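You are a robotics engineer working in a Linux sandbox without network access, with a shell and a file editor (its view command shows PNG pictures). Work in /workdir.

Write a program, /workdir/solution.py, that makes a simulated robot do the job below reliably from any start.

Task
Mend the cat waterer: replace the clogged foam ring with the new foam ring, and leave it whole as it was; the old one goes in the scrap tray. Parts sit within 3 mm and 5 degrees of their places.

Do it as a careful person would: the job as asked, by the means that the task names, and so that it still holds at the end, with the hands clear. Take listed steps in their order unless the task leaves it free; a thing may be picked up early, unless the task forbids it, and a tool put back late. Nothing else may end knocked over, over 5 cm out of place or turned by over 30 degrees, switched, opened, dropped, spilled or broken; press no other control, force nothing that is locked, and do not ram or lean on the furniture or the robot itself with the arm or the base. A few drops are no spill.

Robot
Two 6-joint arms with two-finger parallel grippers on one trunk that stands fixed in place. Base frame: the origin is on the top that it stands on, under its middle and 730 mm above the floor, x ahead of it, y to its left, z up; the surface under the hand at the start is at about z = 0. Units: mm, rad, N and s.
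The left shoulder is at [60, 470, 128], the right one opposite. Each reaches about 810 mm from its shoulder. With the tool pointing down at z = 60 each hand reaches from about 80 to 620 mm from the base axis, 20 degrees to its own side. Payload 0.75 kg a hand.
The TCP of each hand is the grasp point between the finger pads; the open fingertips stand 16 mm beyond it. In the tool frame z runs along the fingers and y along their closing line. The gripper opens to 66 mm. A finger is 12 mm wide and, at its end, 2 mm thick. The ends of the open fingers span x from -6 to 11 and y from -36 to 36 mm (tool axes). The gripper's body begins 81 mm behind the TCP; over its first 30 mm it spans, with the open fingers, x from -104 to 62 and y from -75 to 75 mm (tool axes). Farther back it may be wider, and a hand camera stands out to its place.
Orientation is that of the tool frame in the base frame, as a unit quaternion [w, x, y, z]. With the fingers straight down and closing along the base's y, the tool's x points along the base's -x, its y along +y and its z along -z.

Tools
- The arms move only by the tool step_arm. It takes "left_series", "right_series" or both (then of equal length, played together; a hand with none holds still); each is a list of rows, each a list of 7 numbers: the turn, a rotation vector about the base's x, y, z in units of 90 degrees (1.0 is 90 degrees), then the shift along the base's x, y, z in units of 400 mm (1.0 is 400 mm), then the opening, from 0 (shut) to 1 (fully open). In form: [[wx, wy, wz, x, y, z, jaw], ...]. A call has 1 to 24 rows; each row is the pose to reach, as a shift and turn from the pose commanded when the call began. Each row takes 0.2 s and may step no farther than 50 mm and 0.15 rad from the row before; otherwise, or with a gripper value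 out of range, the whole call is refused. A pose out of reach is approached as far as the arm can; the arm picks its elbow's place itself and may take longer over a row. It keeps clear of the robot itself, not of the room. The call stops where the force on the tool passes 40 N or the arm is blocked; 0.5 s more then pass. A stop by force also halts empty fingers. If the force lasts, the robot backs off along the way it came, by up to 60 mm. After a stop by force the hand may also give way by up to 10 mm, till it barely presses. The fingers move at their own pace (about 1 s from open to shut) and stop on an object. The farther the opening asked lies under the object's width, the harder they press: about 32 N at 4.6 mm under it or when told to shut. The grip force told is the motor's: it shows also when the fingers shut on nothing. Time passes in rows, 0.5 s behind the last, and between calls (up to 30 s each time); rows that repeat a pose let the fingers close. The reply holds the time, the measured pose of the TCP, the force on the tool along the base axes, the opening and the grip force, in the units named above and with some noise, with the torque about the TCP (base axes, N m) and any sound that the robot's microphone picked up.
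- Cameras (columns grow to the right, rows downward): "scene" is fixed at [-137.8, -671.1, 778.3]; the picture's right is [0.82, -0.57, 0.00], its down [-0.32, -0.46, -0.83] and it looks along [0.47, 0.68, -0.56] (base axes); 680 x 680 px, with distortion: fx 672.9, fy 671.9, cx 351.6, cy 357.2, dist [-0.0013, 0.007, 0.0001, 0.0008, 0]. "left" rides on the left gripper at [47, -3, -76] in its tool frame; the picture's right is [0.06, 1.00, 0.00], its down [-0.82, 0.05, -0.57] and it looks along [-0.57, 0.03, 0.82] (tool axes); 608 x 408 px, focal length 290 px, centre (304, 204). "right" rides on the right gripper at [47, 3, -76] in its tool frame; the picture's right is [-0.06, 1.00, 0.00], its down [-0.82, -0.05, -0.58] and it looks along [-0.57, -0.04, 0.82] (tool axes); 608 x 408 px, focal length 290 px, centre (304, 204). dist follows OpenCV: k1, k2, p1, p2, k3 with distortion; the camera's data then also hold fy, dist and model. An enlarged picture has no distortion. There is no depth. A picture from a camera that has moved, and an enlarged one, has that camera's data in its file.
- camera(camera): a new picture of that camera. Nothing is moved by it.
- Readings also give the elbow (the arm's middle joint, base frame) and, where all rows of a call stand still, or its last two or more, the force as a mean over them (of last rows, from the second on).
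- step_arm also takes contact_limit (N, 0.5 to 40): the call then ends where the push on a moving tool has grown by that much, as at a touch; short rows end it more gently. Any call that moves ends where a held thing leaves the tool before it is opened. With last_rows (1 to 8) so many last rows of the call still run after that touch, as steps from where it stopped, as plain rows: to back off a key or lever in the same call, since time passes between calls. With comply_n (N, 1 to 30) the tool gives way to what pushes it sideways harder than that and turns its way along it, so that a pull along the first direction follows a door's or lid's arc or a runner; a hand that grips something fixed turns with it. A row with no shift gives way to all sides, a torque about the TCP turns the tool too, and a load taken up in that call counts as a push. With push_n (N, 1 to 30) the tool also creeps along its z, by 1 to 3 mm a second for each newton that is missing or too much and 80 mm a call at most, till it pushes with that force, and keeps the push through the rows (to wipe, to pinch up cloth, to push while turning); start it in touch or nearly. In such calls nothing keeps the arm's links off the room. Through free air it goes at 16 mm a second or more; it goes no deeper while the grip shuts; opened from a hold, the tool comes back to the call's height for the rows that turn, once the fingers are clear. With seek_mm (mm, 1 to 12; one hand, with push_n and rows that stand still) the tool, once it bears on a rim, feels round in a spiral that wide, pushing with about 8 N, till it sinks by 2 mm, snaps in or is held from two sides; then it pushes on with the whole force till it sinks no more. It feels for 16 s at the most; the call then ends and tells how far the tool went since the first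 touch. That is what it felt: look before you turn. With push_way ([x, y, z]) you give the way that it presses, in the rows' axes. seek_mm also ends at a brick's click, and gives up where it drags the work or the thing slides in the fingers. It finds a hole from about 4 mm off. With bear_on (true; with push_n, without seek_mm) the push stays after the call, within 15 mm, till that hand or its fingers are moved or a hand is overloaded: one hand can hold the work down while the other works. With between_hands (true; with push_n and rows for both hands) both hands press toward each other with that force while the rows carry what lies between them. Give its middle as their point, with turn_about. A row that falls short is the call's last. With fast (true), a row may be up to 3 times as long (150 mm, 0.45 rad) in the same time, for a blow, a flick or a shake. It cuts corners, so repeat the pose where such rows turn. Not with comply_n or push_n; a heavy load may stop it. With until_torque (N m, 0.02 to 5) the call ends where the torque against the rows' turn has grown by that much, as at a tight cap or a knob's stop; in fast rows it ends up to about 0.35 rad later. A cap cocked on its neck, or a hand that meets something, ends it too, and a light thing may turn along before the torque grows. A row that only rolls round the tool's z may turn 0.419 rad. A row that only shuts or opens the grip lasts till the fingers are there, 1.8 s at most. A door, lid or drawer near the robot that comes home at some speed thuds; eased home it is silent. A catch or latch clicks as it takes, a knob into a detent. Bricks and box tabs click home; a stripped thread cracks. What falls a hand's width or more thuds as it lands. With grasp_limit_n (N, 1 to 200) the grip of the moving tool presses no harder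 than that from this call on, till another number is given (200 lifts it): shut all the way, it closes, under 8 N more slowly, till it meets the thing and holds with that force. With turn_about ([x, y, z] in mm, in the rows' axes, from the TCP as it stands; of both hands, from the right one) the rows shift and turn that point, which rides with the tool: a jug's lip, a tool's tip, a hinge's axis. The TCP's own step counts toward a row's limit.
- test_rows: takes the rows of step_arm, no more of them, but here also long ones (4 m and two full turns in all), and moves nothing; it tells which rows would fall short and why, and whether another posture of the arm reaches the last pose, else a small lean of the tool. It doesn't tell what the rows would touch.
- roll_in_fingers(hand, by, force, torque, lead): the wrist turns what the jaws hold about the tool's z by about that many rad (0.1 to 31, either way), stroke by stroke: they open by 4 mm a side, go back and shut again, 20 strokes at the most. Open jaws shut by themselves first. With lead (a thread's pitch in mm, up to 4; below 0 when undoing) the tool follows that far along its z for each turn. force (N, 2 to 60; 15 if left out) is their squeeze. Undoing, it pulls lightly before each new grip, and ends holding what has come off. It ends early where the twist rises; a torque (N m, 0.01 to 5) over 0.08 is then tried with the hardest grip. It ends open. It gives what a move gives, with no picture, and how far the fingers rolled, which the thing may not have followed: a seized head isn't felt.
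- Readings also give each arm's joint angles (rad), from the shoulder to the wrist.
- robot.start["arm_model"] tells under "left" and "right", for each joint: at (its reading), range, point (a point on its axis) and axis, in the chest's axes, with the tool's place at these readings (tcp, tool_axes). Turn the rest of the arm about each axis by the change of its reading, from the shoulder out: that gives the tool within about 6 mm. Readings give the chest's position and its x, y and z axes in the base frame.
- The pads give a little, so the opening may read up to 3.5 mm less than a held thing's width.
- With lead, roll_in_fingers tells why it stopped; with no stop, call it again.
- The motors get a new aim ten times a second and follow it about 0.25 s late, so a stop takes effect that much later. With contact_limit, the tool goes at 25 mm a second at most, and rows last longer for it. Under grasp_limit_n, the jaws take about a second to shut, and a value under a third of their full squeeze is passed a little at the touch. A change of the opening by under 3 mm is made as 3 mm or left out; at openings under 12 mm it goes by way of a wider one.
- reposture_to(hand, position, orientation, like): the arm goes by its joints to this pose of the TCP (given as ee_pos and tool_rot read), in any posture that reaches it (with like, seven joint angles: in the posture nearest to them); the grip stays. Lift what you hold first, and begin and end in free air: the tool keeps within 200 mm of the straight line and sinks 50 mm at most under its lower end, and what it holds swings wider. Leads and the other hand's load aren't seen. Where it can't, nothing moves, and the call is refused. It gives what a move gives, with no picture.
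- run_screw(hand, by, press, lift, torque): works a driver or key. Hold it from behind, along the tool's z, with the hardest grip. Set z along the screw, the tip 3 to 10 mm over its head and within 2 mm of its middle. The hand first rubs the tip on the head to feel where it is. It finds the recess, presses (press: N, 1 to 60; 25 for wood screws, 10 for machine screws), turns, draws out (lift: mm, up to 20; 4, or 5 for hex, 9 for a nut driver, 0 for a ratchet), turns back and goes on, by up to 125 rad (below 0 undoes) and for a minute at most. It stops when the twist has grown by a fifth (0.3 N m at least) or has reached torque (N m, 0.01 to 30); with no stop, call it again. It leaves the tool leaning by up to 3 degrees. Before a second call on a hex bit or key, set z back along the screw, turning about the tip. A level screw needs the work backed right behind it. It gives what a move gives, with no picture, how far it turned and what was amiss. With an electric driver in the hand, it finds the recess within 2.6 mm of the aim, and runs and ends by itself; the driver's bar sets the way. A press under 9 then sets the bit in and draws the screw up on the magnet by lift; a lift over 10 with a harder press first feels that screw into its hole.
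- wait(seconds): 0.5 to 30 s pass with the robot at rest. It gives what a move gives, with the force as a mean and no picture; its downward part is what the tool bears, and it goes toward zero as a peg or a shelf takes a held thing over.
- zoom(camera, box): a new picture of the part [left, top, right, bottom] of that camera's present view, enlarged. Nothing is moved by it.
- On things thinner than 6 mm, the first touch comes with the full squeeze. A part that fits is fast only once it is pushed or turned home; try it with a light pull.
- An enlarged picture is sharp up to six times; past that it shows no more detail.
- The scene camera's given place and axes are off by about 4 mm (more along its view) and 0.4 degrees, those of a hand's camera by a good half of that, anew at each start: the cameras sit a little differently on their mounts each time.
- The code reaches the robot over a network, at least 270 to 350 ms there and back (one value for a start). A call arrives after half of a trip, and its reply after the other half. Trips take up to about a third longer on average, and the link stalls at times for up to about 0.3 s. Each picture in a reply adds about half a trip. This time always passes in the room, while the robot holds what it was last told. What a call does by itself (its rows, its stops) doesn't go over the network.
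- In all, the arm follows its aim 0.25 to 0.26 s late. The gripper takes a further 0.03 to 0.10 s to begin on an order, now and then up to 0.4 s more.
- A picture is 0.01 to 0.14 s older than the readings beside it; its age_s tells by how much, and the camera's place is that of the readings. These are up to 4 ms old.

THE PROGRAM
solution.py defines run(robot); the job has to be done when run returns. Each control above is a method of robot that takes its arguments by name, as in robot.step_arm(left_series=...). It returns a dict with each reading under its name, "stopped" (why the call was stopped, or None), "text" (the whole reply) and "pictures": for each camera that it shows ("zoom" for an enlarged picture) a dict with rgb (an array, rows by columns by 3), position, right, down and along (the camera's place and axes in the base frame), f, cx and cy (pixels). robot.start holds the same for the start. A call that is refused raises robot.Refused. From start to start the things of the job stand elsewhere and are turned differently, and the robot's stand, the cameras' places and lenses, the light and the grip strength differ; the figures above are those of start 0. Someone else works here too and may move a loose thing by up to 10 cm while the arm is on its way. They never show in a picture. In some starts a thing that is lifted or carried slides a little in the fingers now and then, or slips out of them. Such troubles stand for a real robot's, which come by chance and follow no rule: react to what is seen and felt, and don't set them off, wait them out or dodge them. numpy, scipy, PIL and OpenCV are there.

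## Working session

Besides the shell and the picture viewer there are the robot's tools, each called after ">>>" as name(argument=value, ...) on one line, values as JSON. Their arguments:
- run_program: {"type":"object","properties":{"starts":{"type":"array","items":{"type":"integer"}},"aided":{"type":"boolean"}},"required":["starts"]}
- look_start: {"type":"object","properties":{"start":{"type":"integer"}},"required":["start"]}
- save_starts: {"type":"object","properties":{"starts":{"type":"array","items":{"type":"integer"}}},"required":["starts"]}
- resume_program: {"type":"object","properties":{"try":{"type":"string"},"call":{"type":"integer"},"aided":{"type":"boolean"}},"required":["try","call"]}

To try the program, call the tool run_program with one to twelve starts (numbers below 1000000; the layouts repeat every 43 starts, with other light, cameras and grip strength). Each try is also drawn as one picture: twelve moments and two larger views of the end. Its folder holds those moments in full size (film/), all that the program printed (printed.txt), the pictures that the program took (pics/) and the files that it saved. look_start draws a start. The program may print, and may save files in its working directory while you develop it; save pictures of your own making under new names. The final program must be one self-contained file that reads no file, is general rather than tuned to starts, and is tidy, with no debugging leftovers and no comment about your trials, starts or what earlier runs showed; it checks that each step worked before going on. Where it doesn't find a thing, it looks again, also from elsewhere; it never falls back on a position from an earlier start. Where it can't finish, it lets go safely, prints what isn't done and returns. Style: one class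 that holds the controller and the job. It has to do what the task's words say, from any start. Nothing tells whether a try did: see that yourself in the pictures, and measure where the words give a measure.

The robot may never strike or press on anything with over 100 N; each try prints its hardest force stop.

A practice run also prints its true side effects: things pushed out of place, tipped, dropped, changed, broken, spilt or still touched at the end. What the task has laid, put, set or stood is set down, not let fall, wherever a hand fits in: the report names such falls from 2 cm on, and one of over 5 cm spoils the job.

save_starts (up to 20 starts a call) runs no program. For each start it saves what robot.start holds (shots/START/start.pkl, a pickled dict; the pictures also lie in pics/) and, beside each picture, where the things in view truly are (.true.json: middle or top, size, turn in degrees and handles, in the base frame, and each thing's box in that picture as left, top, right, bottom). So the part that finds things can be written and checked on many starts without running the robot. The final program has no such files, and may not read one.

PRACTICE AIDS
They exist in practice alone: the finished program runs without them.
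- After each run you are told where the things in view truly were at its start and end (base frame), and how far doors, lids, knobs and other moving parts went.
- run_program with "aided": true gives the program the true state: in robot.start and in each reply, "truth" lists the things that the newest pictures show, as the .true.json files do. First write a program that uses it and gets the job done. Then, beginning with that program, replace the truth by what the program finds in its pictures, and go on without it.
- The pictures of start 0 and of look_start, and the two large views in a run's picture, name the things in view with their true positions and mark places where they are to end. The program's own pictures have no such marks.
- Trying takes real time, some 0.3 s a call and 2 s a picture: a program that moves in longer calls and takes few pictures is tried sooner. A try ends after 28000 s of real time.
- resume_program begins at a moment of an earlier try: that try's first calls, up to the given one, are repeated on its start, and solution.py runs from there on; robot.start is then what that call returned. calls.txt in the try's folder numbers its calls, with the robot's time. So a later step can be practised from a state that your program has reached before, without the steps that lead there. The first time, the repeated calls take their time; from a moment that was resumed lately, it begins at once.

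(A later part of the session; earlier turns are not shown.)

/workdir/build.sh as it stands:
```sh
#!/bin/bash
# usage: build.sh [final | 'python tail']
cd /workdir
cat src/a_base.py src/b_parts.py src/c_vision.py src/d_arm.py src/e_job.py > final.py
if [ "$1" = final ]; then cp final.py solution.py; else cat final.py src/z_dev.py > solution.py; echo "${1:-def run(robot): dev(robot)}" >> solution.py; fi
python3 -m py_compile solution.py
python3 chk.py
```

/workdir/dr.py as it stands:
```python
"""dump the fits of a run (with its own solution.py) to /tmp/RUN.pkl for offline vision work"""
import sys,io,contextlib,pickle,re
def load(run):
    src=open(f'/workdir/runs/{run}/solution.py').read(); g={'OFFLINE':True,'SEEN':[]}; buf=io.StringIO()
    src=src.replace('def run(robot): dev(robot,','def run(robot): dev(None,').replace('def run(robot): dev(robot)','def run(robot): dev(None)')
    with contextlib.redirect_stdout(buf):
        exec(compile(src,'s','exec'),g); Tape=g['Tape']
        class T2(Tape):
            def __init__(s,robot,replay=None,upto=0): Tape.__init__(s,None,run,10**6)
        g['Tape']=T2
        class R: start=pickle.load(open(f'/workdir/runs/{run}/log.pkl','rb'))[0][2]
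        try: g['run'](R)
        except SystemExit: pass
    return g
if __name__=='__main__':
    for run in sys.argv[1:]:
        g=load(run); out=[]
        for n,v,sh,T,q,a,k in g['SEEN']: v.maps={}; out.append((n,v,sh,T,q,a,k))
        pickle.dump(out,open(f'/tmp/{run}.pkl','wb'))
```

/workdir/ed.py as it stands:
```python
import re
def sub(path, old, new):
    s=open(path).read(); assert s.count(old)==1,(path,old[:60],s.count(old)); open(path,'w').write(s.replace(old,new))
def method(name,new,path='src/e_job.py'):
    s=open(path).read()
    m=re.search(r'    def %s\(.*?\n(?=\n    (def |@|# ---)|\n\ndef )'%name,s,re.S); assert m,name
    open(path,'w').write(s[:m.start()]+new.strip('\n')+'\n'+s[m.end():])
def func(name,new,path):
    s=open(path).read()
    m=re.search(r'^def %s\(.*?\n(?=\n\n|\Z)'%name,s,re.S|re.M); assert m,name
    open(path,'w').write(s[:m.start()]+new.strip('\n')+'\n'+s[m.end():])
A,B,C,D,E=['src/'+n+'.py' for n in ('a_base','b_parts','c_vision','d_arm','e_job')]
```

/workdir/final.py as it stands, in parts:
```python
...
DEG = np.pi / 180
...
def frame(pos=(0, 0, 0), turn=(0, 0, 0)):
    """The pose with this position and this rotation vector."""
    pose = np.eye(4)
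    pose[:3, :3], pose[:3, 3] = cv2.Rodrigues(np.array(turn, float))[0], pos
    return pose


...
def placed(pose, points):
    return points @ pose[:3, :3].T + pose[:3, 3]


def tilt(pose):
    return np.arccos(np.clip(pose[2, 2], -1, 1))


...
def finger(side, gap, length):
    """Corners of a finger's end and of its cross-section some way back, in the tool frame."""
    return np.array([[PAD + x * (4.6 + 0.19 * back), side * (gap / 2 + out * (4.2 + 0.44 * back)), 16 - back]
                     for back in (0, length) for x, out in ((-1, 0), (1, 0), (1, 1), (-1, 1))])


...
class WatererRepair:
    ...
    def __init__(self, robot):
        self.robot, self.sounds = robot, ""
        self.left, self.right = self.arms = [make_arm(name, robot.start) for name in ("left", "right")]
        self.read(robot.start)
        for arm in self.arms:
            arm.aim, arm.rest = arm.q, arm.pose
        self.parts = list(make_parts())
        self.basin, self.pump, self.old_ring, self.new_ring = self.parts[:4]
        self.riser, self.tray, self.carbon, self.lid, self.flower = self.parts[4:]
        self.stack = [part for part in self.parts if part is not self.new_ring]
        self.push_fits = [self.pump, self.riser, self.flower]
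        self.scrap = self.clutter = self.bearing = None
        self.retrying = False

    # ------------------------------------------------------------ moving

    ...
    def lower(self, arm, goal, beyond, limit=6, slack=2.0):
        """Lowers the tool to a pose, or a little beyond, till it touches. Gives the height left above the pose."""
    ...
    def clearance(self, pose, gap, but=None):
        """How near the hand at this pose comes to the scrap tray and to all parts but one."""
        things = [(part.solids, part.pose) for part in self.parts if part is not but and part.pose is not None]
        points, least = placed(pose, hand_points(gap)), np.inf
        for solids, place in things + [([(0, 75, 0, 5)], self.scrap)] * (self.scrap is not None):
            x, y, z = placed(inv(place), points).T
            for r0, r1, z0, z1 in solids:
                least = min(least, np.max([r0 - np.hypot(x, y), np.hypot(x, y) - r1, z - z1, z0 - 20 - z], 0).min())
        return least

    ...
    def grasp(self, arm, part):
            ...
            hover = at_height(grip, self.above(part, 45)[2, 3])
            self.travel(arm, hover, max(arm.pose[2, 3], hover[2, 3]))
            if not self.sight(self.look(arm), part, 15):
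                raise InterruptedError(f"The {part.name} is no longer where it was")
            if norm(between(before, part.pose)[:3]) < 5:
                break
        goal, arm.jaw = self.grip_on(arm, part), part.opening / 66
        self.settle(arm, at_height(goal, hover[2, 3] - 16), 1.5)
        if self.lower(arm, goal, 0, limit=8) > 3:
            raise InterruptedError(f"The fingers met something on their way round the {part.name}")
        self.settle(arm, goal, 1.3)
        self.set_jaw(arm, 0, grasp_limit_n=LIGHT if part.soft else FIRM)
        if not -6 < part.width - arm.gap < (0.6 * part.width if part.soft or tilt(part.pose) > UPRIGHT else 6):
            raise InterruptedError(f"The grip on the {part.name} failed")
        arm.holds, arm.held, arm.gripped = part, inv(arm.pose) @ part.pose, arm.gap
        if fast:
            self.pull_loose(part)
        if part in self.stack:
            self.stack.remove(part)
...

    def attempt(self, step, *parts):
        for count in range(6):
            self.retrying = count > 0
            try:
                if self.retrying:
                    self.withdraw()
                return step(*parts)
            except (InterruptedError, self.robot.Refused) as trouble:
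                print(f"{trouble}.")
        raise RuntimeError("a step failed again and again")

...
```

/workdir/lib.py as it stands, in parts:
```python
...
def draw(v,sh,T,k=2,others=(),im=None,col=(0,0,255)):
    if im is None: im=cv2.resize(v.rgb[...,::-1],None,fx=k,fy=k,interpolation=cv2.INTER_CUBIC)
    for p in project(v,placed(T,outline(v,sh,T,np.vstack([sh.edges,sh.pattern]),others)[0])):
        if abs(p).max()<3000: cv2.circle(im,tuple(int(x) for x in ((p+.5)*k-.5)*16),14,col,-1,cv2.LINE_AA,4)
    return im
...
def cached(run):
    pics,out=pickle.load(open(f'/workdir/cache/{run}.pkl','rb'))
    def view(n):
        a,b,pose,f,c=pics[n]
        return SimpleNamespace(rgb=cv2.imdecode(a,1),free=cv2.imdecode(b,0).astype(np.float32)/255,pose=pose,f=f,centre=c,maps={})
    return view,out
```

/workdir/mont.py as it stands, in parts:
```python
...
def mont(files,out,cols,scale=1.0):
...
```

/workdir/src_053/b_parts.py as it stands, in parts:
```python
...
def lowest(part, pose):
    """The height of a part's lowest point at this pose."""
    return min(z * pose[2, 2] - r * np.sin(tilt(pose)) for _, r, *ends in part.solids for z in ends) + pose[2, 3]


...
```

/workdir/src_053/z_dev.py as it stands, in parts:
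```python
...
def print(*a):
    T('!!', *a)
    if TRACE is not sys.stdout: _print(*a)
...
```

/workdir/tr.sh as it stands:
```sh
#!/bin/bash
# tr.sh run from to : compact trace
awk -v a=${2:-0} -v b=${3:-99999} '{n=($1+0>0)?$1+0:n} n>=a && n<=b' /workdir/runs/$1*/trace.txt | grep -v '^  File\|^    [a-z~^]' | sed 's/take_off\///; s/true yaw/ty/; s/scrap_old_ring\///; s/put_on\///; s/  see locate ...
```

```bash
cd /workdir && ./tr.sh 053_start84 215 275 | cut -c1-190; grep -n "def askew" -A8 src/*.py
```

```text
215 L take/grasp/settle [223.6 275.5 70.1] F [-0.23, -0.56, 1.17] gap 51.6 0.0 
216 L take/grasp/lower [223.4 276.6 40.1] F [0.23, -0.6, 1.66] gap 51.6 0.1 
217 L take/grasp/set_jaw [223.2 276.8 39.7] F [-0.33, 1.1, 3.19] gap 30.4 33.1 
218 L take/grasp/rise [223.6 274.9 176.7] F [0.53, 0.14, -2.63] gap 30.4 32.8 
219 L put_in/insert/travel [354.7 152.4 166. ] F [-2.97, 2.83, -1.76] gap 30.4 33.3 
220 see filter tray [350.6 152.6 84.6] [0.7 0.9 9.3] q 0.81 
221 L put_in/insert/settle [356.2 150.6 170.8] F [1.54, -1.18, -0.91] gap 30.4 32.9 
222 L put_in/insert/settle [356.5 150.1 168.2] F [1.01, -0.4, 0.73] gap 30.4 32.5 
223 L put_in/insert/settle [353.6 151. 169.3] F [-2.29, 2.19, -2.29] gap 30.4 33.5 
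224 L put_in/insert/settle [355.8 149.1 169.6] F [-0.95, 0.79, -0.51] gap 30.4 33.3 
226 L put_in/insert/lower [354.3 152.3 94.1] F [0.64, -1.3, 0.97] gap 30.4 33.5 
227 L put_in/insert/lower [354.8 150.8 90.6] F [-2.39, 1.52, 0.94] gap 30.4 32.6 
228 L put_in/insert/settle [354.9 150.9 90.5] F [-3.02, 2.09, 0.24] gap 30.4 33.3 
229 L put_in/release/set_jaw [356.4 150.2 90.6] F [0.03, -0.35, 0.67] gap 52.4 0.0 
230 L put_in/release/rise [357.3 149.2 145. ] F [-0.13, 0.24, -1.93] gap 52.4 0.1 
231 L put_in/sits/find/travel [315.7 150.6 178. ] F [1.53, -1.59, 1.6] gap 66.0 0.1 
232 see waterer [351.6 150. 8.8] [-0.2 0.1 9.7] q 0.59 
232 ref waterer [352.5 150.5 7.9] [-0. -0. 9.7] q 0.59 
232 see filter tray [351.6 150.1 8.9] [-0. -0. 9.7] q 0.75 
233 L take/find/travel [49.6 178.2 129.3] F [0.18, -0.32, 1.25] gap 66.0 0.1 
234 see carbon filter [88.8 176. -52.6] [0.2 -0.1 29.1] q 0.64 
235 L take/grasp/travel [89.2 175.7 75. ] F [0.12, -0.63, 1.07] gap 66.0 0.1 
236 see carbon filter [89.4 175.3 -53.3] [0.1 0.1 29.3] q 0.65 
237 L take/grasp/settle [91.9 177. 59.5] F [-0.03, -0.56, 1.55] gap 62.0 0.0 
238 L take/grasp/lower [93.2 177.2 29.6] F [-0.1, -0.66, 1.58] gap 62.0 0.2 
239 L take/grasp/set_jaw [92.7 177.7 28.8] F [-0.11, 0.0, 2.64] gap 40.4 32.5 
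240 L take/grasp/rise [92.5 175.5 172.5] F [0.19, -0.03, -2.33] gap 40.4 33.3 
241 L put_in/insert/travel [355.5 151.6 168.8] F [-3.23, 2.61, -2.03] gap 40.4 32.9 
242 see carbon filter [351.3 149.9 86.2] [0.2 0.8 29.2] q 0.61 
243 L put_in/insert/settle [354.4 151.8 167.7] F [3.13, -3.44, 0.66] gap 40.4 32.7 
244 L put_in/insert/settle [354.4 152.1 163.1] F [-2.26, 2.89, -1.25] gap 40.4 33.4 
245 L put_in/insert/settle [355.9 151.9 166.7] F [0.1, 0.15, -1.71] gap 40.4 32.5 
246 L put_in/insert/settle [354.5 151. 164.9] F [2.44, -2.85, 0.17] gap 40.4 32.7 
247 L put_in/insert/lower [354.3 154.7 93.6] F [0.74, -0.56, 0.99] gap 40.4 32.8 
248 L put_in/insert/settle [353.8 153.8 91.4] F [-2.09, 3.5, 3.31] gap 40.4 33.0 
249 L put_in/insert/settle [355.2 151.3 91.3] F [-3.47, 3.97, 3.69] gap 40.4 32.7 
250 L put_in/insert/settle [355.2 151.2 91.2] F [0.48, -0.32, 6.26] gap 40.4 32.8 
251 L put_in/insert/settle [355.2 151.3 91.4] F [1.81, -2.17, 0.78] gap 40.4 33.0 
252 L put_in/release/set_jaw [356.1 151.9 91.6] F [2.92, -2.94, 0.24] gap 62.4 0.0 
253 L put_in/release/rise [357.2 151. 144.4] F [-0.27, -0.23, -2.48] gap 62.4 0.0 
254 L put_in/sits/find/travel [312.2 147.5 182.5] F [0.74, -1.0, 1.39] gap 66.0 0.1 
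255 see waterer [352.3 150.3 8.9] [0. -0.1 -30.2] q 0.46 
255 ref waterer [352.3 150.4 8.2] [-0. 0. -30.2] q 0.59 
255 see carbon filter [352. 149.9 10.5] [0.1 0. -30.5] q 0.67 
256 L take/find/travel [403.3 317.5 135.1] F [0.23, -0.3, 1.43] gap 66.0 0.0 
257 see steel top [442.9 314.9 -54.8] [0.1 -0.1 0.2] q 0.78 
258 L take/grasp/travel [442.3 314.9 83.4] F [0.54, -0.16, 1.05] gap 66.0 0.1 
259 see steel top [443.3 315.1 -55.1] [0.1 -0.1 0.3] q 0.80 
260 L take/grasp/settle [446.3 314.3 69.8] F [0.45, -0.28, 1.33] gap 66.0 0.1 
261 L take/grasp/lower [447.1 315.7 41.3] F [0.54, -0.01, 1.08] gap 66.0 0.0 
262 L take/grasp/set_jaw [446.7 315.3 40.7] F [-0.48, 0.77, 2.28] gap 53.6 32.4 
263 L take/grasp/rise [448.1 313.1 168.1] F [0.13, -0.06, -3.36] gap 53.6 32.5 
264 L put_in/insert/travel [356. 150.9 174.9] F [-2.91, 3.07, -2.96] gap 53.6 33.1 
265 see steel top [353.3 152. 79.3] [0.8 -0.8 0.1] q 0.79 
266 L put_in/insert/settle [355.9 148.8 171.4] F [0.17, -0.64, -0.21] gap 53.6 32.5 
267 L put_in/insert/settle [356.1 150.9 169.3] F [-0.03, -0.4, -0.41] gap 53.6 33.2 
268 L put_in/insert/lower [354.9 151.7 106.3] F [0.31, -0.42, 0.14] gap 53.6 33.2 
269 L put_in/insert/settle [355.8 151.5 104.1] F [-2.22, 2.38, -0.56] gap 53.6 32.9 
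270 L put_in/insert/settle [355.5 150.5 104.9] F [-2.09, 2.69, -2.28] gap 53.6 32.8 
271 L put_in/insert/settle [356. 150.7 104.5] F [-2.87, 2.91, -2.11] gap 53.6 33.2 
272 L put_in/release/set_jaw [357.3 150.9 105. ] F [-2.51, 2.9, -0.87] gap 66.0 0.0 
273 L put_in/release/rise [358.9 148. 161. ] F [-0.05, 0.26, -2.13] gap 66.0 0.1 
274 L put_in/sits/find/travel [313.2 149.8 196.8] F [2.74, -3.18, 1.46] gap 66.0 0.1 
275 see waterer [352.3 150.2 9.1] [0.1 -0.1 -0.1] q 0.72 
275 ref waterer [352.2 150.4 9.1] [0.1 -0.1 -0.1] q 0.56 
275 see steel top [352.2 150.2 9.2] [0.1 -0. -0.1] q 0.81 
src/b_parts.py:100:def askew(part):
src/b_parts.py-101-    """How far a part's pattern is turned from the way that it sat in the waterer."""
src/b_parts.py-102-    if not part.fold or part.heading is None:
src/b_parts.py-103-        return 0.0
src/b_parts.py-104-    return wrapped(part.fold * (heading(part.pose) - part.heading)) / part.fold
src/b_parts.py-105-
src/b_parts.py-106-
src/b_parts.py-107-def lowest(part, pose):
src/b_parts.py-108-    """The height of a part's lowest point at this pose."""
```

```bash
cd /workdir && ./tr.sh 053_start84 55 90 | grep -i "carbon\|set_jaw" | cut -c1-190; ./tr.sh 053_start84 274 297 | cut -c1-170; sed -n 1,98p src/b_parts.py; ls runs/053_start83/pics | grep png | tr '\n' ' '
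```

```text
60 L put_aside/stand_at/set_down/release/set_jaw [446.4 315.1 41.8] F [-0.62, 0.82, -0.11] gap 66.0 0.0 
64 see carbon filter [350.6 150.2 10.4] [0.1 -0. -30.2] q 0.70 
66 see carbon filter [351.9 150.6 9.5] [-0.1 -0.2 29.7] q 0.69 
71 L take/grasp/set_jaw [355. 152.8 91.4] F [-0.03, -0.5, 3.95] gap 40.4 33.0 
74 see carbon filter [92.1 175.3 -9.5] [0.3 -1.2 29.6] q 0.62 
77 L put_aside/stand_at/set_down/release/set_jaw [93.4 177.9 28.7] F [-0.05, -0.59, 0.93] gap 62.4 0.0 
79 see carbon filter [89.6 175.5 -53.2] [0. 0. 29.3] q 0.66 
87 L take/grasp/set_jaw [353.6 152. 89. ] F [0.26, -1.47, 2.19] gap 30.4 32.7 
274 L put_in/sits/find/travel [313.2 149.8 196.8] F [2.74, -3.18, 1.46] gap 66.0 0.1 
275 see waterer [352.3 150.2 9.1] [0.1 -0.1 -0.1] q 0.72 
275 ref waterer [352.2 150.4 9.1] [0.1 -0.1 -0.1] q 0.56 
275 see steel top [352.2 150.2 9.2] [0.1 -0. -0.1] q 0.81 
276 L take/find/travel [390.9 469. 125.8] F [0.24, 0.09, 0.88] gap 66.0 0.1 
277 see flower spout [433.9 470.3 -98.3] [0.2 -0.1 -0.2] q 0.61 
278 L take/grasp/travel [434.6 473.2 77.4] F [0.69, 0.31, 1.17] gap 66.0 0.0 
279 see flower spout [435.2 470.2 -98.9] [0.4 -0.2 -0.4] q 0.64 
280 L take/grasp/settle [435.7 470.6 63.3] F [0.88, -0.01, 1.53] gap 66.0 0.0 
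281 L take/grasp/settle [436.7 472.4 63.4] F [1.01, -0.54, 0.47] gap 66.0 0.1 
282 L take/grasp/lower [435.7 472.5 33.6] F [0.85, -0.08, 1.49] gap 66.0 0.0 
283 L take/grasp/set_jaw [435.5 472.4 32.6] F [-0.29, -0.16, 3.49] gap 51.6 33.1 
284 L take/grasp/rise [438.1 472.2 167.2] F [-0.16, 0.37, -1.8] gap 51.2 32.8 
285 L put_in/insert/travel [349.9 153.1 165.4] F [-2.59, 3.02, -1.43] gap 51.2 33.2 
286 see flower spout [350.2 154.2 32.5] [1.6 -0.5 -0. ] q 0.60 
286 see flower spout [350.2 154.4 32.5] [1.7 -0.4 -0.1] q 0.60 
287 L put_in/insert/settle [355.4 151.6 165.1] F [2.76, -3.42, 0.99] gap 51.2 32.6 
288 L put_in/insert/settle [353.2 152.1 163. ] F [2.43, -2.75, 0.2] gap 51.2 33.7 
289 L put_in/insert/lower [353.2 153.1 140.8] F [-0.2, -0.1, 5.6] gap 51.2 32.7 row 9: touch
290 L put_in/push_home/bear [352.9 153.2 140.9] F [0.16, -0.27, -7.22] gap 51.2 32.4 
291 L put_in/push_home/bear [352.9 153.1 140.8] F [0.95, -1.31, -0.56] gap 51.2 33.0 
292 L put_in/release/set_jaw [352.4 153.9 140.9] F [0.23, 0.06, -0.01] gap 66.0 0.2 
293 L put_in/release/rise [352.9 153. 193.3] F [-0.26, 0.36, -1.88] gap 66.0 0.0 
294 L put_in/sits/find/travel [312.4 152.3 229.4] F [1.06, -1.06, -0.64] gap 66.0 0.1 
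295 see waterer [352.1 150.1 9.5] [0. -0. -0.3] q 0.79 
295 ref waterer [352.1 150.1 9.5] [0. -0. -0.3] q 0.00 
295 see flower spout [351.5 150.2 9.4] [-0. -0.1 -0.4] q 0.68 
296 L go_to_rest/travel [363.6 462.5 317.5] F [-2.85, 0.41, -2.65] gap 66.0 0.1 
297 R go_to_rest/travel [304.2 -467.3 320.7] F [-2.25, 0.42, -3.24] gap 66.0 0.1 
!! The waterer is mended.
left skew [-4. -5.7 16.3 7.2 24. -5.9] mount [-0.4 2.3 1.1]
right skew [14.4 13.4 -11.5 -30.1 38.6 -48.6] mount [-2.8 -1.3 1.6]
!! calls 297 time 667.8
# ---------------------------------------------------------------- the parts
# Heights count from the basin's foot with the waterer whole, so a part in its place has the basin's pose.
# Edges are rows of a point and a direction; solids are rings (r0, r1, z0, z1); walls are (r, z0, z1).

COLOURS = {"pink": (335, 28, 0.10), "green": (145, 35, 0.16),       # hue, width, least saturation
           "brown": (42, 30, 0.18), "blue": (212, 22, 0.40), "red": (357, 16, 0.45)}


def line(a, b, count):
    way = np.subtract(b, a)
    return np.c_[a + np.outer((np.arange(count) + 0.5) / count, way), np.tile(way / norm(way), (count, 1))]


def repeated(count, edges):
    turns = [frame(turn=(0, 0, 2 * np.pi * i / count)) for i in range(count)]
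    return np.vstack([np.c_[placed(t, edges[:, :3]), placed(t, edges[:, 3:])] for t in turns])


def circles(*rings):
    return np.vstack([repeated(int(np.clip(2 * r, 30, 110)), np.array([[r, 0, z, 0, 1, 0.0]])) for r, z in rings])


def bars(count, r0, r1, z, inner, outer):
    return repeated(count, np.vstack([line((r0, s * inner, z), (r1, s * outer, z), 3) for s in (-0.5, 0.5)]))


def petals(z):
    a = np.linspace(-1.7, 1.7, 11)
    return repeated(8, np.c_[17.9 + 8.6 * np.cos(a), 7.1 * np.sin(a), 0 * a + z, -1.2 * np.sin(a), np.cos(a), 0 * a])


def tint(name, r, z):
    return name, circles((r, z))[::3, :3]


def make_part(name, edges, solids, **more):
    """Besides its shape, a part has the height of its foot and top and the room that it takes with the hand round
    it. The grip on it has a height, a turn and a width, and the fingers come at it with a given opening.
    Slants are the angles, in degrees, at which it may lie after a fall. Heading is its turn in the waterer."""
    plain = dict(pattern=np.zeros((0, 6)), fold=0, walls=[], tints=[], room=50, twist=0, opening=66, soft=False,
                 slants=(15, 30, 45), pose=None, heading=None)
    return SimpleNamespace(name=name, edges=edges, solids=solids, **{**plain, **more})


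def make_ring(name, colour):
    return make_part(name, circles((27.9, 36), (19.6, 36.6), (27.9, 6.2), (19.7, 6.5)), [(19.7, 28, 6, 36.5)],
                     walls=[(28, 6, 36)], tints=[tint(colour, 24, 26)], foot=6, top=38, grip=34, width=51, soft=True,
                     slants=(22, 45, 68, 90))


def make_parts():
    basin = make_part(
        "basin", circles((84.7, 67.7), (79.3, 68.3), (77.9, 48.6), (70, 48.6), (70, 11), (64, 5), (79, 3)),
        [(79.5, 84, 49, 68), (70, 79, 0, 49), (0, 70, 0, 5)], foot=0, top=70, room=88, grip=0)
    pump = make_part(
        "pump", circles((16.9, 37.5), (18.6, 6.3)), [(0, 18.6, 6, 35.5), (0, 16.9, 35, 37.5)], walls=[(18.7, 8, 35)],
        foot=6, top=49, grip=34, width=37.4, opening=58, slants=(25, 55, 90))
    riser = make_part(
        "riser tube", circles((26, 40.5), (6.8, 120.8), (4.8, 121)), [(0, 26, 39, 41), (0, 7.5, 41, 121)],
        walls=[(7.9, 48, 118)], foot=39, top=122, grip=108, width=14.5, opening=36, slants=(20, 40, 60, 80, 102))
    tray = make_part(
        "filter tray", circles((75.3, 62.3), (70.8, 62.1), (70.8, 54.5), (14.3, 86), (8.7, 86)),
        [(9, 14.3, 54, 86), (71, 75.3, 50, 62), (9, 75, 50, 54.5)], pattern=bars(18, 30, 63, 54.5, 2.3, 2.3),
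        fold=18, tints=[tint("green", 72, 57)], foot=50, top=86, room=77, grip=82, width=30, opening=52)
    carbon = make_part(
        "carbon filter", circles((67.8, 61), (60.7, 61), (29.5, 61), (20.4, 81.1), (16.5, 82)),
        [(16.5, 20.4, 61, 82), (16.5, 67.8, 54, 61)], pattern=bars(6, 33, 59, 61, 8, 14),
        fold=6, foot=54, top=82, room=68, grip=83, width=40.7, opening=62)
    lid = make_part(
        "steel top", circles((86, 77.4), (85.6, 71), (81.7, 77.7), (78.1, 72.9), (28.5, 73.5), (25.2, 99.2),
                             (21.5, 99.5)),
        [(21.5, 26, 74, 99.5), (81.7, 86, 70, 77.4), (21.5, 86, 70, 73)], pattern=bars(24, 62, 74, 73.3, 2.3, 2.3),
        walls=[(26.6, 78, 97)], fold=24, foot=64, top=100, room=87, grip=96, width=53.5)
    flower = make_part(
        "flower spout", circles((9.8, 132.5), (14.3, 107)), [(0, 25, 125, 129.6), (0, 14.3, 108, 125)],
        pattern=np.vstack([petals(125), petals(129.6)]), walls=[(14.3, 107, 123)], tints=[tint("pink", 18, 128)],
        fold=8, foot=108, top=136, grip=132, width=50, twist=67.5 * DEG, slants=(30, 57, 90, 125, 165))
    old, new = make_ring("clogged foam ring", "brown"), make_ring("new foam ring", "blue")
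    return basin, pump, old, new, riser, tray, carbon, lid, flower


def joined(parts):
    """These parts in their places as one shape, with the colours of the top one and the pattern of the top disc."""
    disc = max(reversed(parts), key=lambda part: part.fold > 0 and part.room > 60)
    return make_part("waterer", np.vstack([part.edges for part in parts]), sum((part.solids for part in parts), []),
                     walls=sum((part.walls for part in parts), []), tints=parts[-1].tints,
                     pattern=disc.pattern, fold=disc.fold)


def squashed(ring, gap, across):
    """A foam ring between fingers that close along the direction across."""
    scale = np.eye(3) - max(0, 1 - gap / 55.6) * np.outer(across, across)
    return make_part(ring.name, ring.edges @ np.kron(np.eye(2), scale), ring.solids, tints=ring.tints)


def middle_of(shape):
    return frame((0, 0, shape.edges[:, 2].mean()))

000_left.png 000_right.png 000_scene.png 001_scene.png 002_scene.png 004_left.png 005_left.png 008_left.png 010_left.png 014_left.png 018_right.png 019_right.png 022_right.png 026_left.png 036_left.png 048_left.png 056_left.png 062_left.png 065_left.png 067_left.png 077_left.png 084_left.png 086_left.png 089_left.png 099_left.png 105_left.png 107_left.png 109_left.png 125_left.png 130_left.png 133_left.png 140_left.png 150_left.png 158_left.png 168_left.png 171_left.png 173_left.png 176_left.png 178_left.png 181_left.png 183_left.png 185_left.png 196_left.png 198_left.png 200_left.png 210_left.png 212_left.png 214_left.png 224_left.png 226_left.png 228_left.png 239_left.png 241_left.png 244_left.png 
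```

```bash
cd /workdir && cat dr2.py | head -30; cat lib.py | head -60; cat mont.py | head -20
```

```text
"""dump only the waterer-related fits of a run, pictures as PNG, to cache/RUN.pkl"""
import sys,pickle,cv2,numpy as np
from dr import load
for run in sys.argv[1:]:
    g=load(run); out=[]; pics={}
    for n,v,sh,T,q,a,k in g['SEEN']:
        if n not in pics: pics[n]=(cv2.imencode('.png',v.rgb)[1],cv2.imencode('.png',(v.free*255).astype(np.uint8))[1],v.pose,v.f,v.centre)
        out.append((n,sh,T,q,a,k))
    pickle.dump((pics,out),open(f'cache/{run}.pkl','wb'))
for _f in ('a_base','b_parts','c_vision','d_arm','e_job'): exec(open(f'/workdir/src/{_f}.py').read())
import json,pickle,glob,time
from mont import mont
np.set_printoptions(precision=2,suppress=True,linewidth=200)
def draw(v,sh,T,k=2,others=(),im=None,col=(0,0,255)):
    if im is None: im=cv2.resize(v.rgb[...,::-1],None,fx=k,fy=k,interpolation=cv2.INTER_CUBIC)
    for p in project(v,placed(T,outline(v,sh,T,np.vstack([sh.edges,sh.pattern]),others)[0])):
        if abs(p).max()<3000: cv2.circle(im,tuple(int(x) for x in ((p+.5)*k-.5)*16),14,col,-1,cv2.LINE_AA,4)
    return im
def truth_of(s):
    t=json.load(open(f'/workdir/shots/{s}/pics/000_scene.true.json')); t=t if isinstance(t,list) else t['things']; return {x['name']:x for x in t}
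def cached(run):
    pics,out=pickle.load(open(f'/workdir/cache/{run}.pkl','rb'))
    def view(n):
        a,b,pose,f,c=pics[n]
        return SimpleNamespace(rgb=cv2.imdecode(a,1),free=cv2.imdecode(b,0).astype(np.float32)/255,pose=pose,f=f,centre=c,maps={})
    return view,out
import sys,cv2,numpy as np
def mont(files,out,cols,scale=1.0):
    ims=[cv2.imread(f) if isinstance(f,str) else f for f in files]
    ims=[cv2.resize(i,None,fx=scale,fy=scale,interpolation=cv2.INTER_AREA if scale<1 else cv2.INTER_CUBIC) for i in ims]
    h=max(i.shape[0] for i in ims); w=max(i.shape[1] for i in ims)
    rows=(len(ims)+cols-1)//cols
    M=np.zeros((rows*h,cols*w,3),np.uint8)
    for k,i in enumerate(ims):
        M[k//cols*h:k//cols*h+i.shape[0],k%cols*w:k%cols*w+i.shape[1]]=i
        if isinstance(files[k],str): cv2.putText(M,files[k][-22:],(k%cols*w+3,k//cols*h+12),0,0.4,(0,255,255),1)
    cv2.imwrite(out,M)
if __name__=='__main__':
    mont(sys.argv[4:],sys.argv[1],int(sys.argv[2]),float(sys.argv[3]))
```

```bash
cd /workdir && cat src/c_vision.py
```

```text
# ---------------------------------------------------------------- pictures

def make_view(picture):
    """A picture with its camera's pose, and a mask of the pixels that count."""
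    rgb = np.ascontiguousarray(picture["rgb"], np.uint8)
    pose = frame_of_axes(picture["position"], [picture["right"], picture["down"], picture["along"]])
    return SimpleNamespace(rgb=rgb, pose=pose, f=float(picture["f"]), maps={},
                           centre=np.array([picture["cx"], picture["cy"]]) - 0.5,
                           free=np.ones(rgb.shape[:2], np.float32))


def project(view, points):
    local = (points - view.pose[:3, 3]) @ view.pose[:3, :3]
    return local[..., :2] / np.maximum(local[..., 2:], 1.0) * view.f + view.centre


def pixel_size(view, shape, pose):
    return norm((pose @ middle_of(shape) - view.pose)[:3, 3]) / view.f


def sample(image, pixels):
    """The values of an image at these pixels; zero outside it."""
    flat = np.clip(pixels, -9, 9999).reshape(-1, 2).astype(np.float32)
    values = cv2.remap(image, np.resize(flat, (len(flat) // 1000 + 1, 1000, 2)), None, cv2.INTER_LINEAR)
    return values.reshape(-1, *image.shape[2:])[:len(flat)].reshape(pixels.shape[:-1] + image.shape[2:])


def slopes(view, blur):
    """The structure tensor of the picture's colours, relative to the brightness around."""
    if blur not in view.maps:
        smooth = cv2.GaussianBlur(view.rgb.astype(np.float32), (0, 0), blur)
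        dx, dy = (cv2.Sobel(smooth, -1, i, 1 - i, scale=blur / 8) for i in (1, 0))
        gain = view.free / (cv2.GaussianBlur(smooth.mean(2), (0, 0), 8) + 30) ** 2
        view.maps[blur] = np.dstack([(dx * dx).mean(2), (dx * dy).mean(2), (dy * dy).mean(2)]) * gain[..., None]
    return view.maps[blur]


def contrast(view, pixels, normals, blur):
    """How strongly the colour changes across these normals."""
    tensor, nx, ny = sample(slopes(view, blur), pixels), normals[..., 0], normals[..., 1]
    across = tensor[..., 0] * nx * nx + 2 * tensor[..., 1] * nx * ny + tensor[..., 2] * ny * ny
    along = tensor[..., 0] + tensor[..., 2] - across
    return np.sqrt(np.maximum(across - 2 * along, 0))


def colour_mask(view, name):
    """The pixels of this colour. Pale colours also count where the picture is overexposed."""
    if name not in view.maps:
        hue, width, least = COLOURS[name]
        hsv = cv2.cvtColor(cv2.GaussianBlur(view.rgb, (0, 0), 0.8).astype(np.float32) / 255, cv2.COLOR_RGB2HSV)
        near = np.abs((hsv[..., 0] - hue + 180) % 360 - 180) < width
        washed_out = (hsv[..., 2] > 0.92) & (name in ("pink", "green"))
        view.maps[name] = (near & (hsv[..., 1] > least) & (hsv[..., 2] > 0.08) | washed_out) * view.free
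    return view.maps[name]


def hidden(solids, points, eye):
    """Which points these solid rings hide from the eye."""
    ray, out = eye - points, np.zeros(len(points), bool)
    rise = np.where(np.abs(ray[:, 2]) < 1e-6, 1e-6, ray[:, 2])
    nearest = -(points[:, :2] * ray[:, :2]).sum(1) / ((ray[:, :2] ** 2).sum(1) + 1e-9)
    for r0, r1, z0, z1 in solids:
        ends = np.sort((np.array([[z0 + 0.6], [z1 - 0.6]]) - points[:, 2]) / rise, axis=0).clip(0, 1)
        a, b, c = (norm(points[:, :2] + ray[:, :2] * s[:, None], axis=1) for s in (*ends, nearest.clip(*ends)))
        out |= (ends[1] > ends[0]) & (c < r1 - 0.3) & (np.maximum(a, b) > r0 + 0.3)
    return out


def outline(view, shape, pose, edges, others=()):
    """Of these edges and the shape's walls, the points that nothing hides, and their normals in the picture."""
    eye = placed(inv(pose), view.pose[:3, 3])
    for r, z0, z1 in shape.walls if edges is not shape.pattern else ():
        side = np.arccos(min(1, r / (norm(eye[:2]) + 1e-6)))
        for a in np.arctan2(eye[1], eye[0]) + np.array([side, -side] if side > 0.5 else []):
            x, y = r * np.cos(a), r * np.sin(a)
            edges = np.vstack([edges, line((x, y, z0), (x, y, z1), int(z1 - z0) // 3)])
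    edges = edges[~hidden(shape.solids, edges[:, :3], eye)]
    for solids, place in others:
        local = inv(place)
        edges = edges[~hidden(solids, placed(local @ pose, edges[:, :3]), placed(local, view.pose[:3, 3]))]
    points = edges[:, :3]
    way = project(view, placed(pose, points + 0.1 * edges[:, 3:])) - project(view, placed(pose, points))
    return points, way[:, ::-1] * [-1, 1] / (norm(way, axis=1, keepdims=True) + 1e-9)


def without(view, parts):
    """The same view, in which the edges that it shows of these parts don't count."""
    free = view.free.copy()
    for part in parts:
        others = [(other.solids, other.pose) for other in parts if other is not part]
        points, normals, off, clear = match(view, part, part.pose, 2.5, others)
        for pixel in (project(view, placed(part.pose, points)) + normals * off[:, None])[clear > 0.3]:
            cv2.circle(free, pixel.round().astype(int).tolist(), 3, 0, -1)
    return SimpleNamespace(**{**vars(view), "free": free, "maps": {}})


def search(view, shape, pose, shifts, others, blur):
    """The shift of a pose at which the shape's plain edges and colours fit best, and how well."""
    points, normals = outline(view, shape, pose, shape.edges, others)
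    score = np.ones(len(shifts))
    for name, spots in shape.tints:
        pixels = project(view, placed(pose, spots) + shifts[:, None])
        share = sample(colour_mask(view, name), pixels).sum(1) / (sample(view.free, pixels).sum(1) + 1)
        score *= np.minimum(1, 2 * share)
    keep, thin = score > 0.3, slice(None, None, len(points) // 200 + 1)
    if not keep.any() or len(points) < 8:
        return 0.0, pose
    pixels = project(view, placed(pose, points[thin]) + shifts[keep, None])
    strength, seen = contrast(view, pixels, normals[thin], blur), sample(view.free, pixels).sum(1)
    score = score[keep] * (strength / (strength + 0.03)).sum(1) / (seen + 0.25 * pixels.shape[1])
    return score.max(), moved(pose, shifts[keep][score.argmax()])


def align_pattern(view, shape, pose, others):
    """The pose turned about its axis, by the least angle, till its slots, spokes or petals fit."""
    def score(turned):
        points, normals = outline(view, shape, turned, shape.pattern, others)
        pixels = project(view, placed(turned, points))[:, None] + normals[:, None] * span(1.5, 0.75)[:, None]
        strength = contrast(view, pixels, normals[:, None], 0.8)
        return (strength / (strength + 0.05)).sum() / (sample(view.free, pixels).sum() + 25)
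    return max((pose @ frame(turn=(0, 0, a)) for a in span(np.pi / shape.fold, DEG)), key=score)


def match(view, shape, pose, reach, others):
    """For each edge point in sight, how far off along its normal the picture shows an edge, and how clearly."""
    points, normals = outline(view, shape, pose, np.vstack([shape.edges, shape.pattern]), others)
    pixels = project(view, placed(pose, points))
    seen = sample(view.free, pixels) > 0.99
    points, normals, pixels, steps = points[seen], normals[seen], pixels[seen], span(reach + 0.5, 0.5)
    strength = contrast(view, pixels[:, None] + normals[:, None] * steps[:, None], normals[:, None], 0.8)
    before, here, after = strength[:, :-2], strength[:, 1:-1], strength[:, 2:]
    clear = ((here >= before) & (here > after) & (here > 0.006)) * here / (here + 0.02)
    best = np.arange(len(points)), (clear * np.exp(-(steps[1:-1] / reach) ** 2)).argmax(1)
    bend = np.minimum(before[best] - 2 * here[best] + after[best], -1e-9)
    off = steps[1:-1][best[1]] + np.clip(0.25 * (before[best] - after[best]) / bend, -0.5, 0.5)
    return points, normals, off, clear[best]


def refine(views, shape, pose, spread, others=(), reaches=(5, 3, 2, 1.5), prior=None):
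    """Fits a pose to the edges in these views; spread tells how far (mm, rad) it may be off its prior.
    Gives the pose and the share of the outline that the pictures bear out."""
    middle = middle_of(shape)
    pose, prior = pose @ middle, (pose if prior is None else prior) @ middle
    spread, quality = np.array(spread, float), 0.0
    for reach in reaches:
        points, normals, off, clear = zip(*[match(view, shape, pose @ inv(middle), reach, others) for view in views])
        off, clear = np.concatenate(off), np.concatenate(clear)
        if len(off) < 20:
            return pose @ inv(middle), 0.0

        def across(candidate):
            return np.concatenate([(project(view, placed(candidate, spots - middle[:3, 3])) * ways).sum(1)
                                   for view, spots, ways in zip(views, points, normals)])
        start, nudges = across(pose), np.diag([0.1, 0.1, 0.1, 1e-3, 1e-3, 1e-3])
        slope = np.array([(across(moved(pose, n[:3], n[3:])) - start) / n.sum() for n in nudges]).T
        for _ in range(5):
            miss = start + off - across(pose)
            weight = clear ** 2 / (1 + (4 * miss / reach) ** 2) * min(1, 150 / len(off))
            step = np.linalg.solve(slope.T * weight @ slope + np.diag(spread ** -2),
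                                   slope.T * weight @ miss + between(pose, prior) / spread ** 2)
            pose = moved(pose, step[:3], step[3:])
        quality = (np.minimum(1, 2 * clear) * np.exp(-(miss / 0.8) ** 2)).sum() / (len(off) + 10)
    return pose @ inv(middle), quality


def scan(view, shape, guess, reach, rise, others, blur=1.6):
    """Searches within reach of a guess, tile by tile, since the outline changes with the line of sight."""
    step = 1.4 * blur * pixel_size(view, shape, guess)
    count = int(np.ceil(reach / 45))
    tiles = (np.arange(count) * 2 + 1 - count) * reach / count
    shifts = grid(span(reach / count, step), span(reach / count, step), span(rise, 2 * step))
    return [search(view, shape, moved(guess, tile), shifts, others, blur) for tile in grid(tiles, tiles, [0])]


def best_of(finds, count):
    return [pose for score, pose in sorted(finds, key=lambda find: -find[0])[:count] if score > 0]


def locate(view, shape, guess, reach, spread, others=()):
    """The pose of a shape within reach of a guess, and the share of its outline that the picture bears out."""
    middle = middle_of(shape)

    def fit(pose, reaches):
        pose = align_pattern(view, shape, pose, others) if shape.fold else pose
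        turn = frame(turn=(0, 0, heading(inv(guess) @ pose)))
        prior = moved(guess @ turn, between(guess @ middle, pose @ middle)[:3] * [1, 1, 0])
        return refine([view], shape, pose, spread, others, reaches, prior)
    fits = [fit(pose, (5, 3, 2, 1.5)) for pose in best_of(scan(view, shape, guess, reach, spread[2], others), 3)]
    best, quality = max(fits + [(guess, 0.0)], key=lambda found: found[1])
    for _ in range(4):      # circles one within another mislead the fit, so it is also begun nearer, farther and tipped
        if not 0.2 < quality < 0.85:
            break
        ray, before = (best @ middle - view.pose)[:3, 3], quality
        tip = ray * [1, 1, 0] / norm(ray[:2]) * spread[4]
        nudges = [np.r_[ray * 0.02, 0, 0, 0], np.r_[0, 0, 0, np.cross(tip, [0, 0, 1])], np.r_[0, 0, 0, tip]]
        for nudge in [sign * nudge for nudge in nudges for sign in (-1, 1)] + [np.zeros(6)]:
            start = moved(best @ middle, nudge[:3], nudge[3:]) @ inv(middle)
            best, quality = max((best, quality), fit(start, (2.5, 2, 1.5)), key=lambda found: found[1])
        if quality < before + 0.01:
            break
    return best, quality


def locate_loose(view, shape, guess, reach, spread, others=()):
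    """Locates a shape that may also have tipped, or lie higher or lower than it should."""
    pose, quality = locate(view, shape, guess, reach, spread, others)
    if quality < 0.6:
        other, rival = locate(view, shape, guess, reach, TIPPED, others)
        if rival > quality + 0.08:
            return other, rival
    return pose, quality


def shown(view, shape, pose, others):
    """The share of a shape's outline that a view can show: not hidden by others, and not falling on itself."""
    edges = np.vstack([shape.edges, shape.pattern])
    pixels = project(view, placed(pose, outline(view, shape, pose, edges, others)[0]))
    cells = pixels[sample(view.free, pixels) > 0.5] * pixel_size(view, shape, pose) / 2
    return len(np.unique(cells.round(), axis=0)) / len(outline(view, shape, pose, edges)[0])


def locate_fallen(views, part, places, known):
    """Searches several views for a part that may lie at any slant, within reach of one of these places and at about
    its height. Gives the likeliest poses."""
    views, others = [without(view, known) for view in views], [(other.solids, other.pose) for other in known]

    def rate(view, guess, spread, reaches):
        pose, quality = refine([view], part, guess, spread, others, reaches)
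        sunk = lowest(part, pose) < -8 - 1.5 * spread[2]
        return 0.0 if sunk else quality * np.sqrt(shown(view, part, pose, others)), pose

    def apart(a, b):
        return norm(((a - b) @ middle_of(part))[:2, 3])
    fits, poses = [], []
    for view, slant in itertools.product(views, np.radians((1, *part.slants))):
        turns = [frame(turn=(slant * np.cos(a), slant * np.sin(a), 0)) for a in span(np.pi, 0.3 / np.sin(slant))[1:]]
        finds = [find for place, reach in places for turn in turns
                 for find in scan(view, part, resting(part, turn, place), reach, 0, others, 2.2)]
        for pose in best_of([rate(view, guess, FALLEN, (8, 5, 3, 2)) for guess in best_of(finds, 40)], 4):
            for reaches in (12, 8, 5), (8, 5, 3, 3):
                pose = align_pattern(view, part, pose, others) if part.fold else pose
                pose, _ = refine(views, part, pose, FALLEN, others, reaches)
            ratings = sorted(rate(each, pose, NEARLY, (3, 2, 1.5))[0] for each in views)
            fits.append((np.mean(ratings[-3:]) - 0.25 - apart(pose, part.pose) / 2000, pose))
    for pose in best_of(fits, len(fits)):
        if all(apart(pose, other) > 25 for other in poses):
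            poses.append(pose)
    return poses[:3]


def locate_scrap_tray(view):
    """The pose of the red tray's rim, or None."""
    xs, ys = np.arange(-100, 800, 2.0), np.arange(-500, 900, 2.0)
    red = sample(colour_mask(view, "red"), project(view, grid(xs, ys, [30]))).reshape(len(xs), -1) > 0.5
    red = cv2.morphologyEx(red.astype(np.uint8), cv2.MORPH_CLOSE, np.ones((5, 5)))
    best, pose = 0.8, None
    for blob in cv2.findContours(red, cv2.RETR_EXTERNAL, cv2.CHAIN_APPROX_SIMPLE)[0]:
        (j, i), size, _ = cv2.minAreaRect(blob)
        short, long = 2 * min(size), 2 * max(size)
        fill = 4 * cv2.contourArea(cv2.convexHull(blob)) / (short * long + 1)
        if 85 < short < 145 and 105 < long < 165 and fill > best:
            best, pose = fill, frame((xs[0] + 2 * i, ys[0] + 2 * j, 30))
    return pose


def map_clutter(views, waterer):
    """For each cell of the bench, how far the views show it as other than bare and even: 0 to 1."""
    cells, total, count = grid(FLOOR_X, FLOOR_Y, [BOARD / 2]), 0.1, 0.1
    for view in views:
        pixels, tensor = project(view, cells), slopes(view, 1.6)
        behind = hidden([(0, 95, 0, 85), (0, 35, 0, 145)], cells - waterer[:3, 3], (view.pose - waterer)[:3, 3])
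        seen = sample(view.free, pixels) * ~behind
        total = total + seen * np.clip(np.sqrt(sample(tensor[..., 0] + tensor[..., 2], pixels)) / 0.03 - 0.7, 0, 1)
        count = count + seen
    return (total / count).reshape(len(FLOOR_X), -1).astype(np.float32)
```

```bash
cd /workdir && OMP_NUM_THREADS=1 timeout 550 python3 dr2.py 053_start83 >/dev/null 2>&1; cat > t83.py <<'EOF'
from lib import *
view,out=cached('053_start83')
ims=[]
for n,sh,T,q,a,k in out:
    if n in (138,146,148,150) and (n!=138 or not ims):
        v=view(n); print(n,sh.name,q,T[:3,3],tilt(T)/DEG,lowest(sh,T), placed(T,np.array([0,0,108.])))
        ims.append(draw(v,sh,T,1))
mont(ims,'o.png',2)
EOF
python3 t83.py; sed -n 105,135p src/b_parts.py
```

```text
138 riser tube 0.17346009313444574 [396.91 615.07 -29.89] 0.09981409237793111 9.060198116359985 [396.91 615.26  78.11]
146 riser tube 0.7443085632698381 [377.53 612.84  40.95] 107.43552366562784 -2.4657214172431807 [469.66 566.68   8.58]
148 riser tube 0.6146745955608738 [379.4  615.39  30.18] 104.68277922201278 -7.747219095714051 [471.87 566.76   2.8 ]
150 riser tube 0.6256265190699558 [378.91 615.84  29.22] 103.23215926339792 -5.782089158984384 [471.96 566.89   4.49]


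def lowest(part, pose):
    """The height of a part's lowest point at this pose."""
    return min(z * pose[2, 2] - r * np.sin(tilt(pose)) for _, r, *ends in part.solids for z in ends) + pose[2, 3]


def resting(part, pose, place):
    """This pose shifted till the part's middle is over a place and its lowest point at the height of that."""
    middle = placed(pose, np.array([0, 0, (part.foot + part.top) / 2]))
    return moved(pose, place - np.r_[middle[:2], lowest(part, pose)])


def stood(part, pose, floor):
    """The pose of a part that stands upright on a floor, below its middle at this pose."""
    middle = placed(pose, np.array([0, 0, (part.foot + part.top) / 2]))
    return frame((*middle[:2], floor - part.foot), (0, 0, heading(pose)))


def finger(side, gap, length):
    """Corners of a finger's end and of its cross-section some way back, in the tool frame."""
    return np.array([[PAD + x * (4.6 + 0.19 * back), side * (gap / 2 + out * (4.2 + 0.44 * back)), 16 - back]
                     for back in (0, length) for x, out in ((-1, 0), (1, 0), (1, 1), (-1, 1))])


def hand_points(gap):
    """Points on the fingers and on the near end of the gripper's body, in the tool frame."""
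    body = grid(np.linspace(-104, 62, 12), np.linspace(-75, 75, 11), [-81])
    return np.vstack([body] + [finger(side, gap, back) for side in (-1, 1) for back in range(12, 97, 12)])
```

View /workdir/o.png

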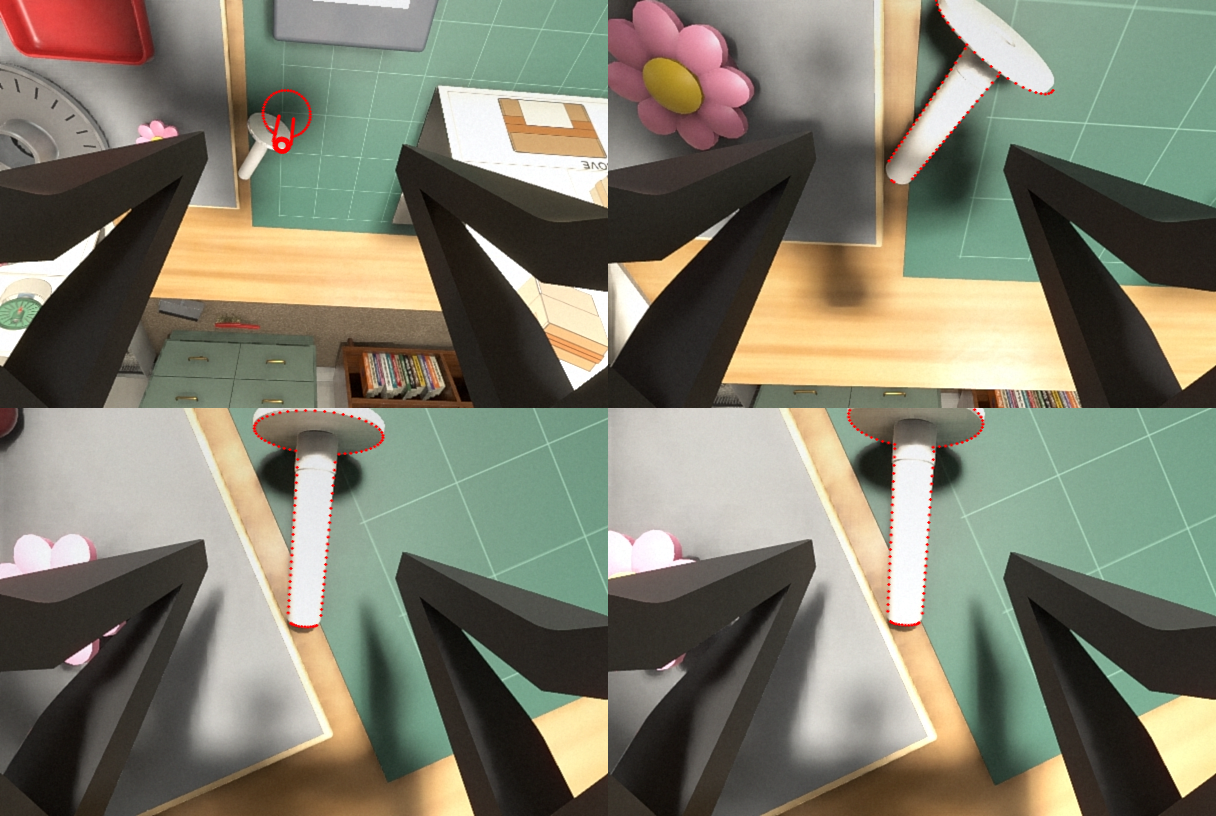

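```bash
cd /workdir && cat > e2.py <<'EOF'
from ed import *
sub(E, '''        self.retrying = False

''', '''        self.retrying, self.snags = False, []

''')
sub(E, '''        """How near the hand at this pose comes to the scrap tray and to all parts but one."""
        things = [(part.solids, part.pose) for part in self.parts if part is not but and part.pose is not None]
''', '''        """How near the hand at this pose comes to the scrap tray, to what it has met and to all parts but one."""
        things = [(part.solids, part.pose) for part in self.parts if part is not but and part.pose is not None]
        things += [([(0, 0, 0, 0)], frame(snag)) for snag in self.snags]
''')
sub(E, '''        if self.lower(arm, goal, 0, limit=8) > 3:
''', '''        if self.lower(arm, goal, 0, limit=8) > 3:
            self.snags += [placed(arm.pose, finger(side, arm.gap, 0)).mean(0) for side in (-1, 1)]
''')
sub(E, '''    def attempt(self, step, *parts):
''', '''    def attempt(self, step, *parts):
        self.snags = []
''')
EOF
python3 e2.py && ./build.sh 'def run(robot): resumed(robot, ["053_start83"], steps=1)'; sed -n 132,135p runs/053_start83/calls.txt
```

```text
132 295.0 s step_arm
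133 296.4 s step_arm
134 297.9 s step_arm
135 300.0 s step_arm
```

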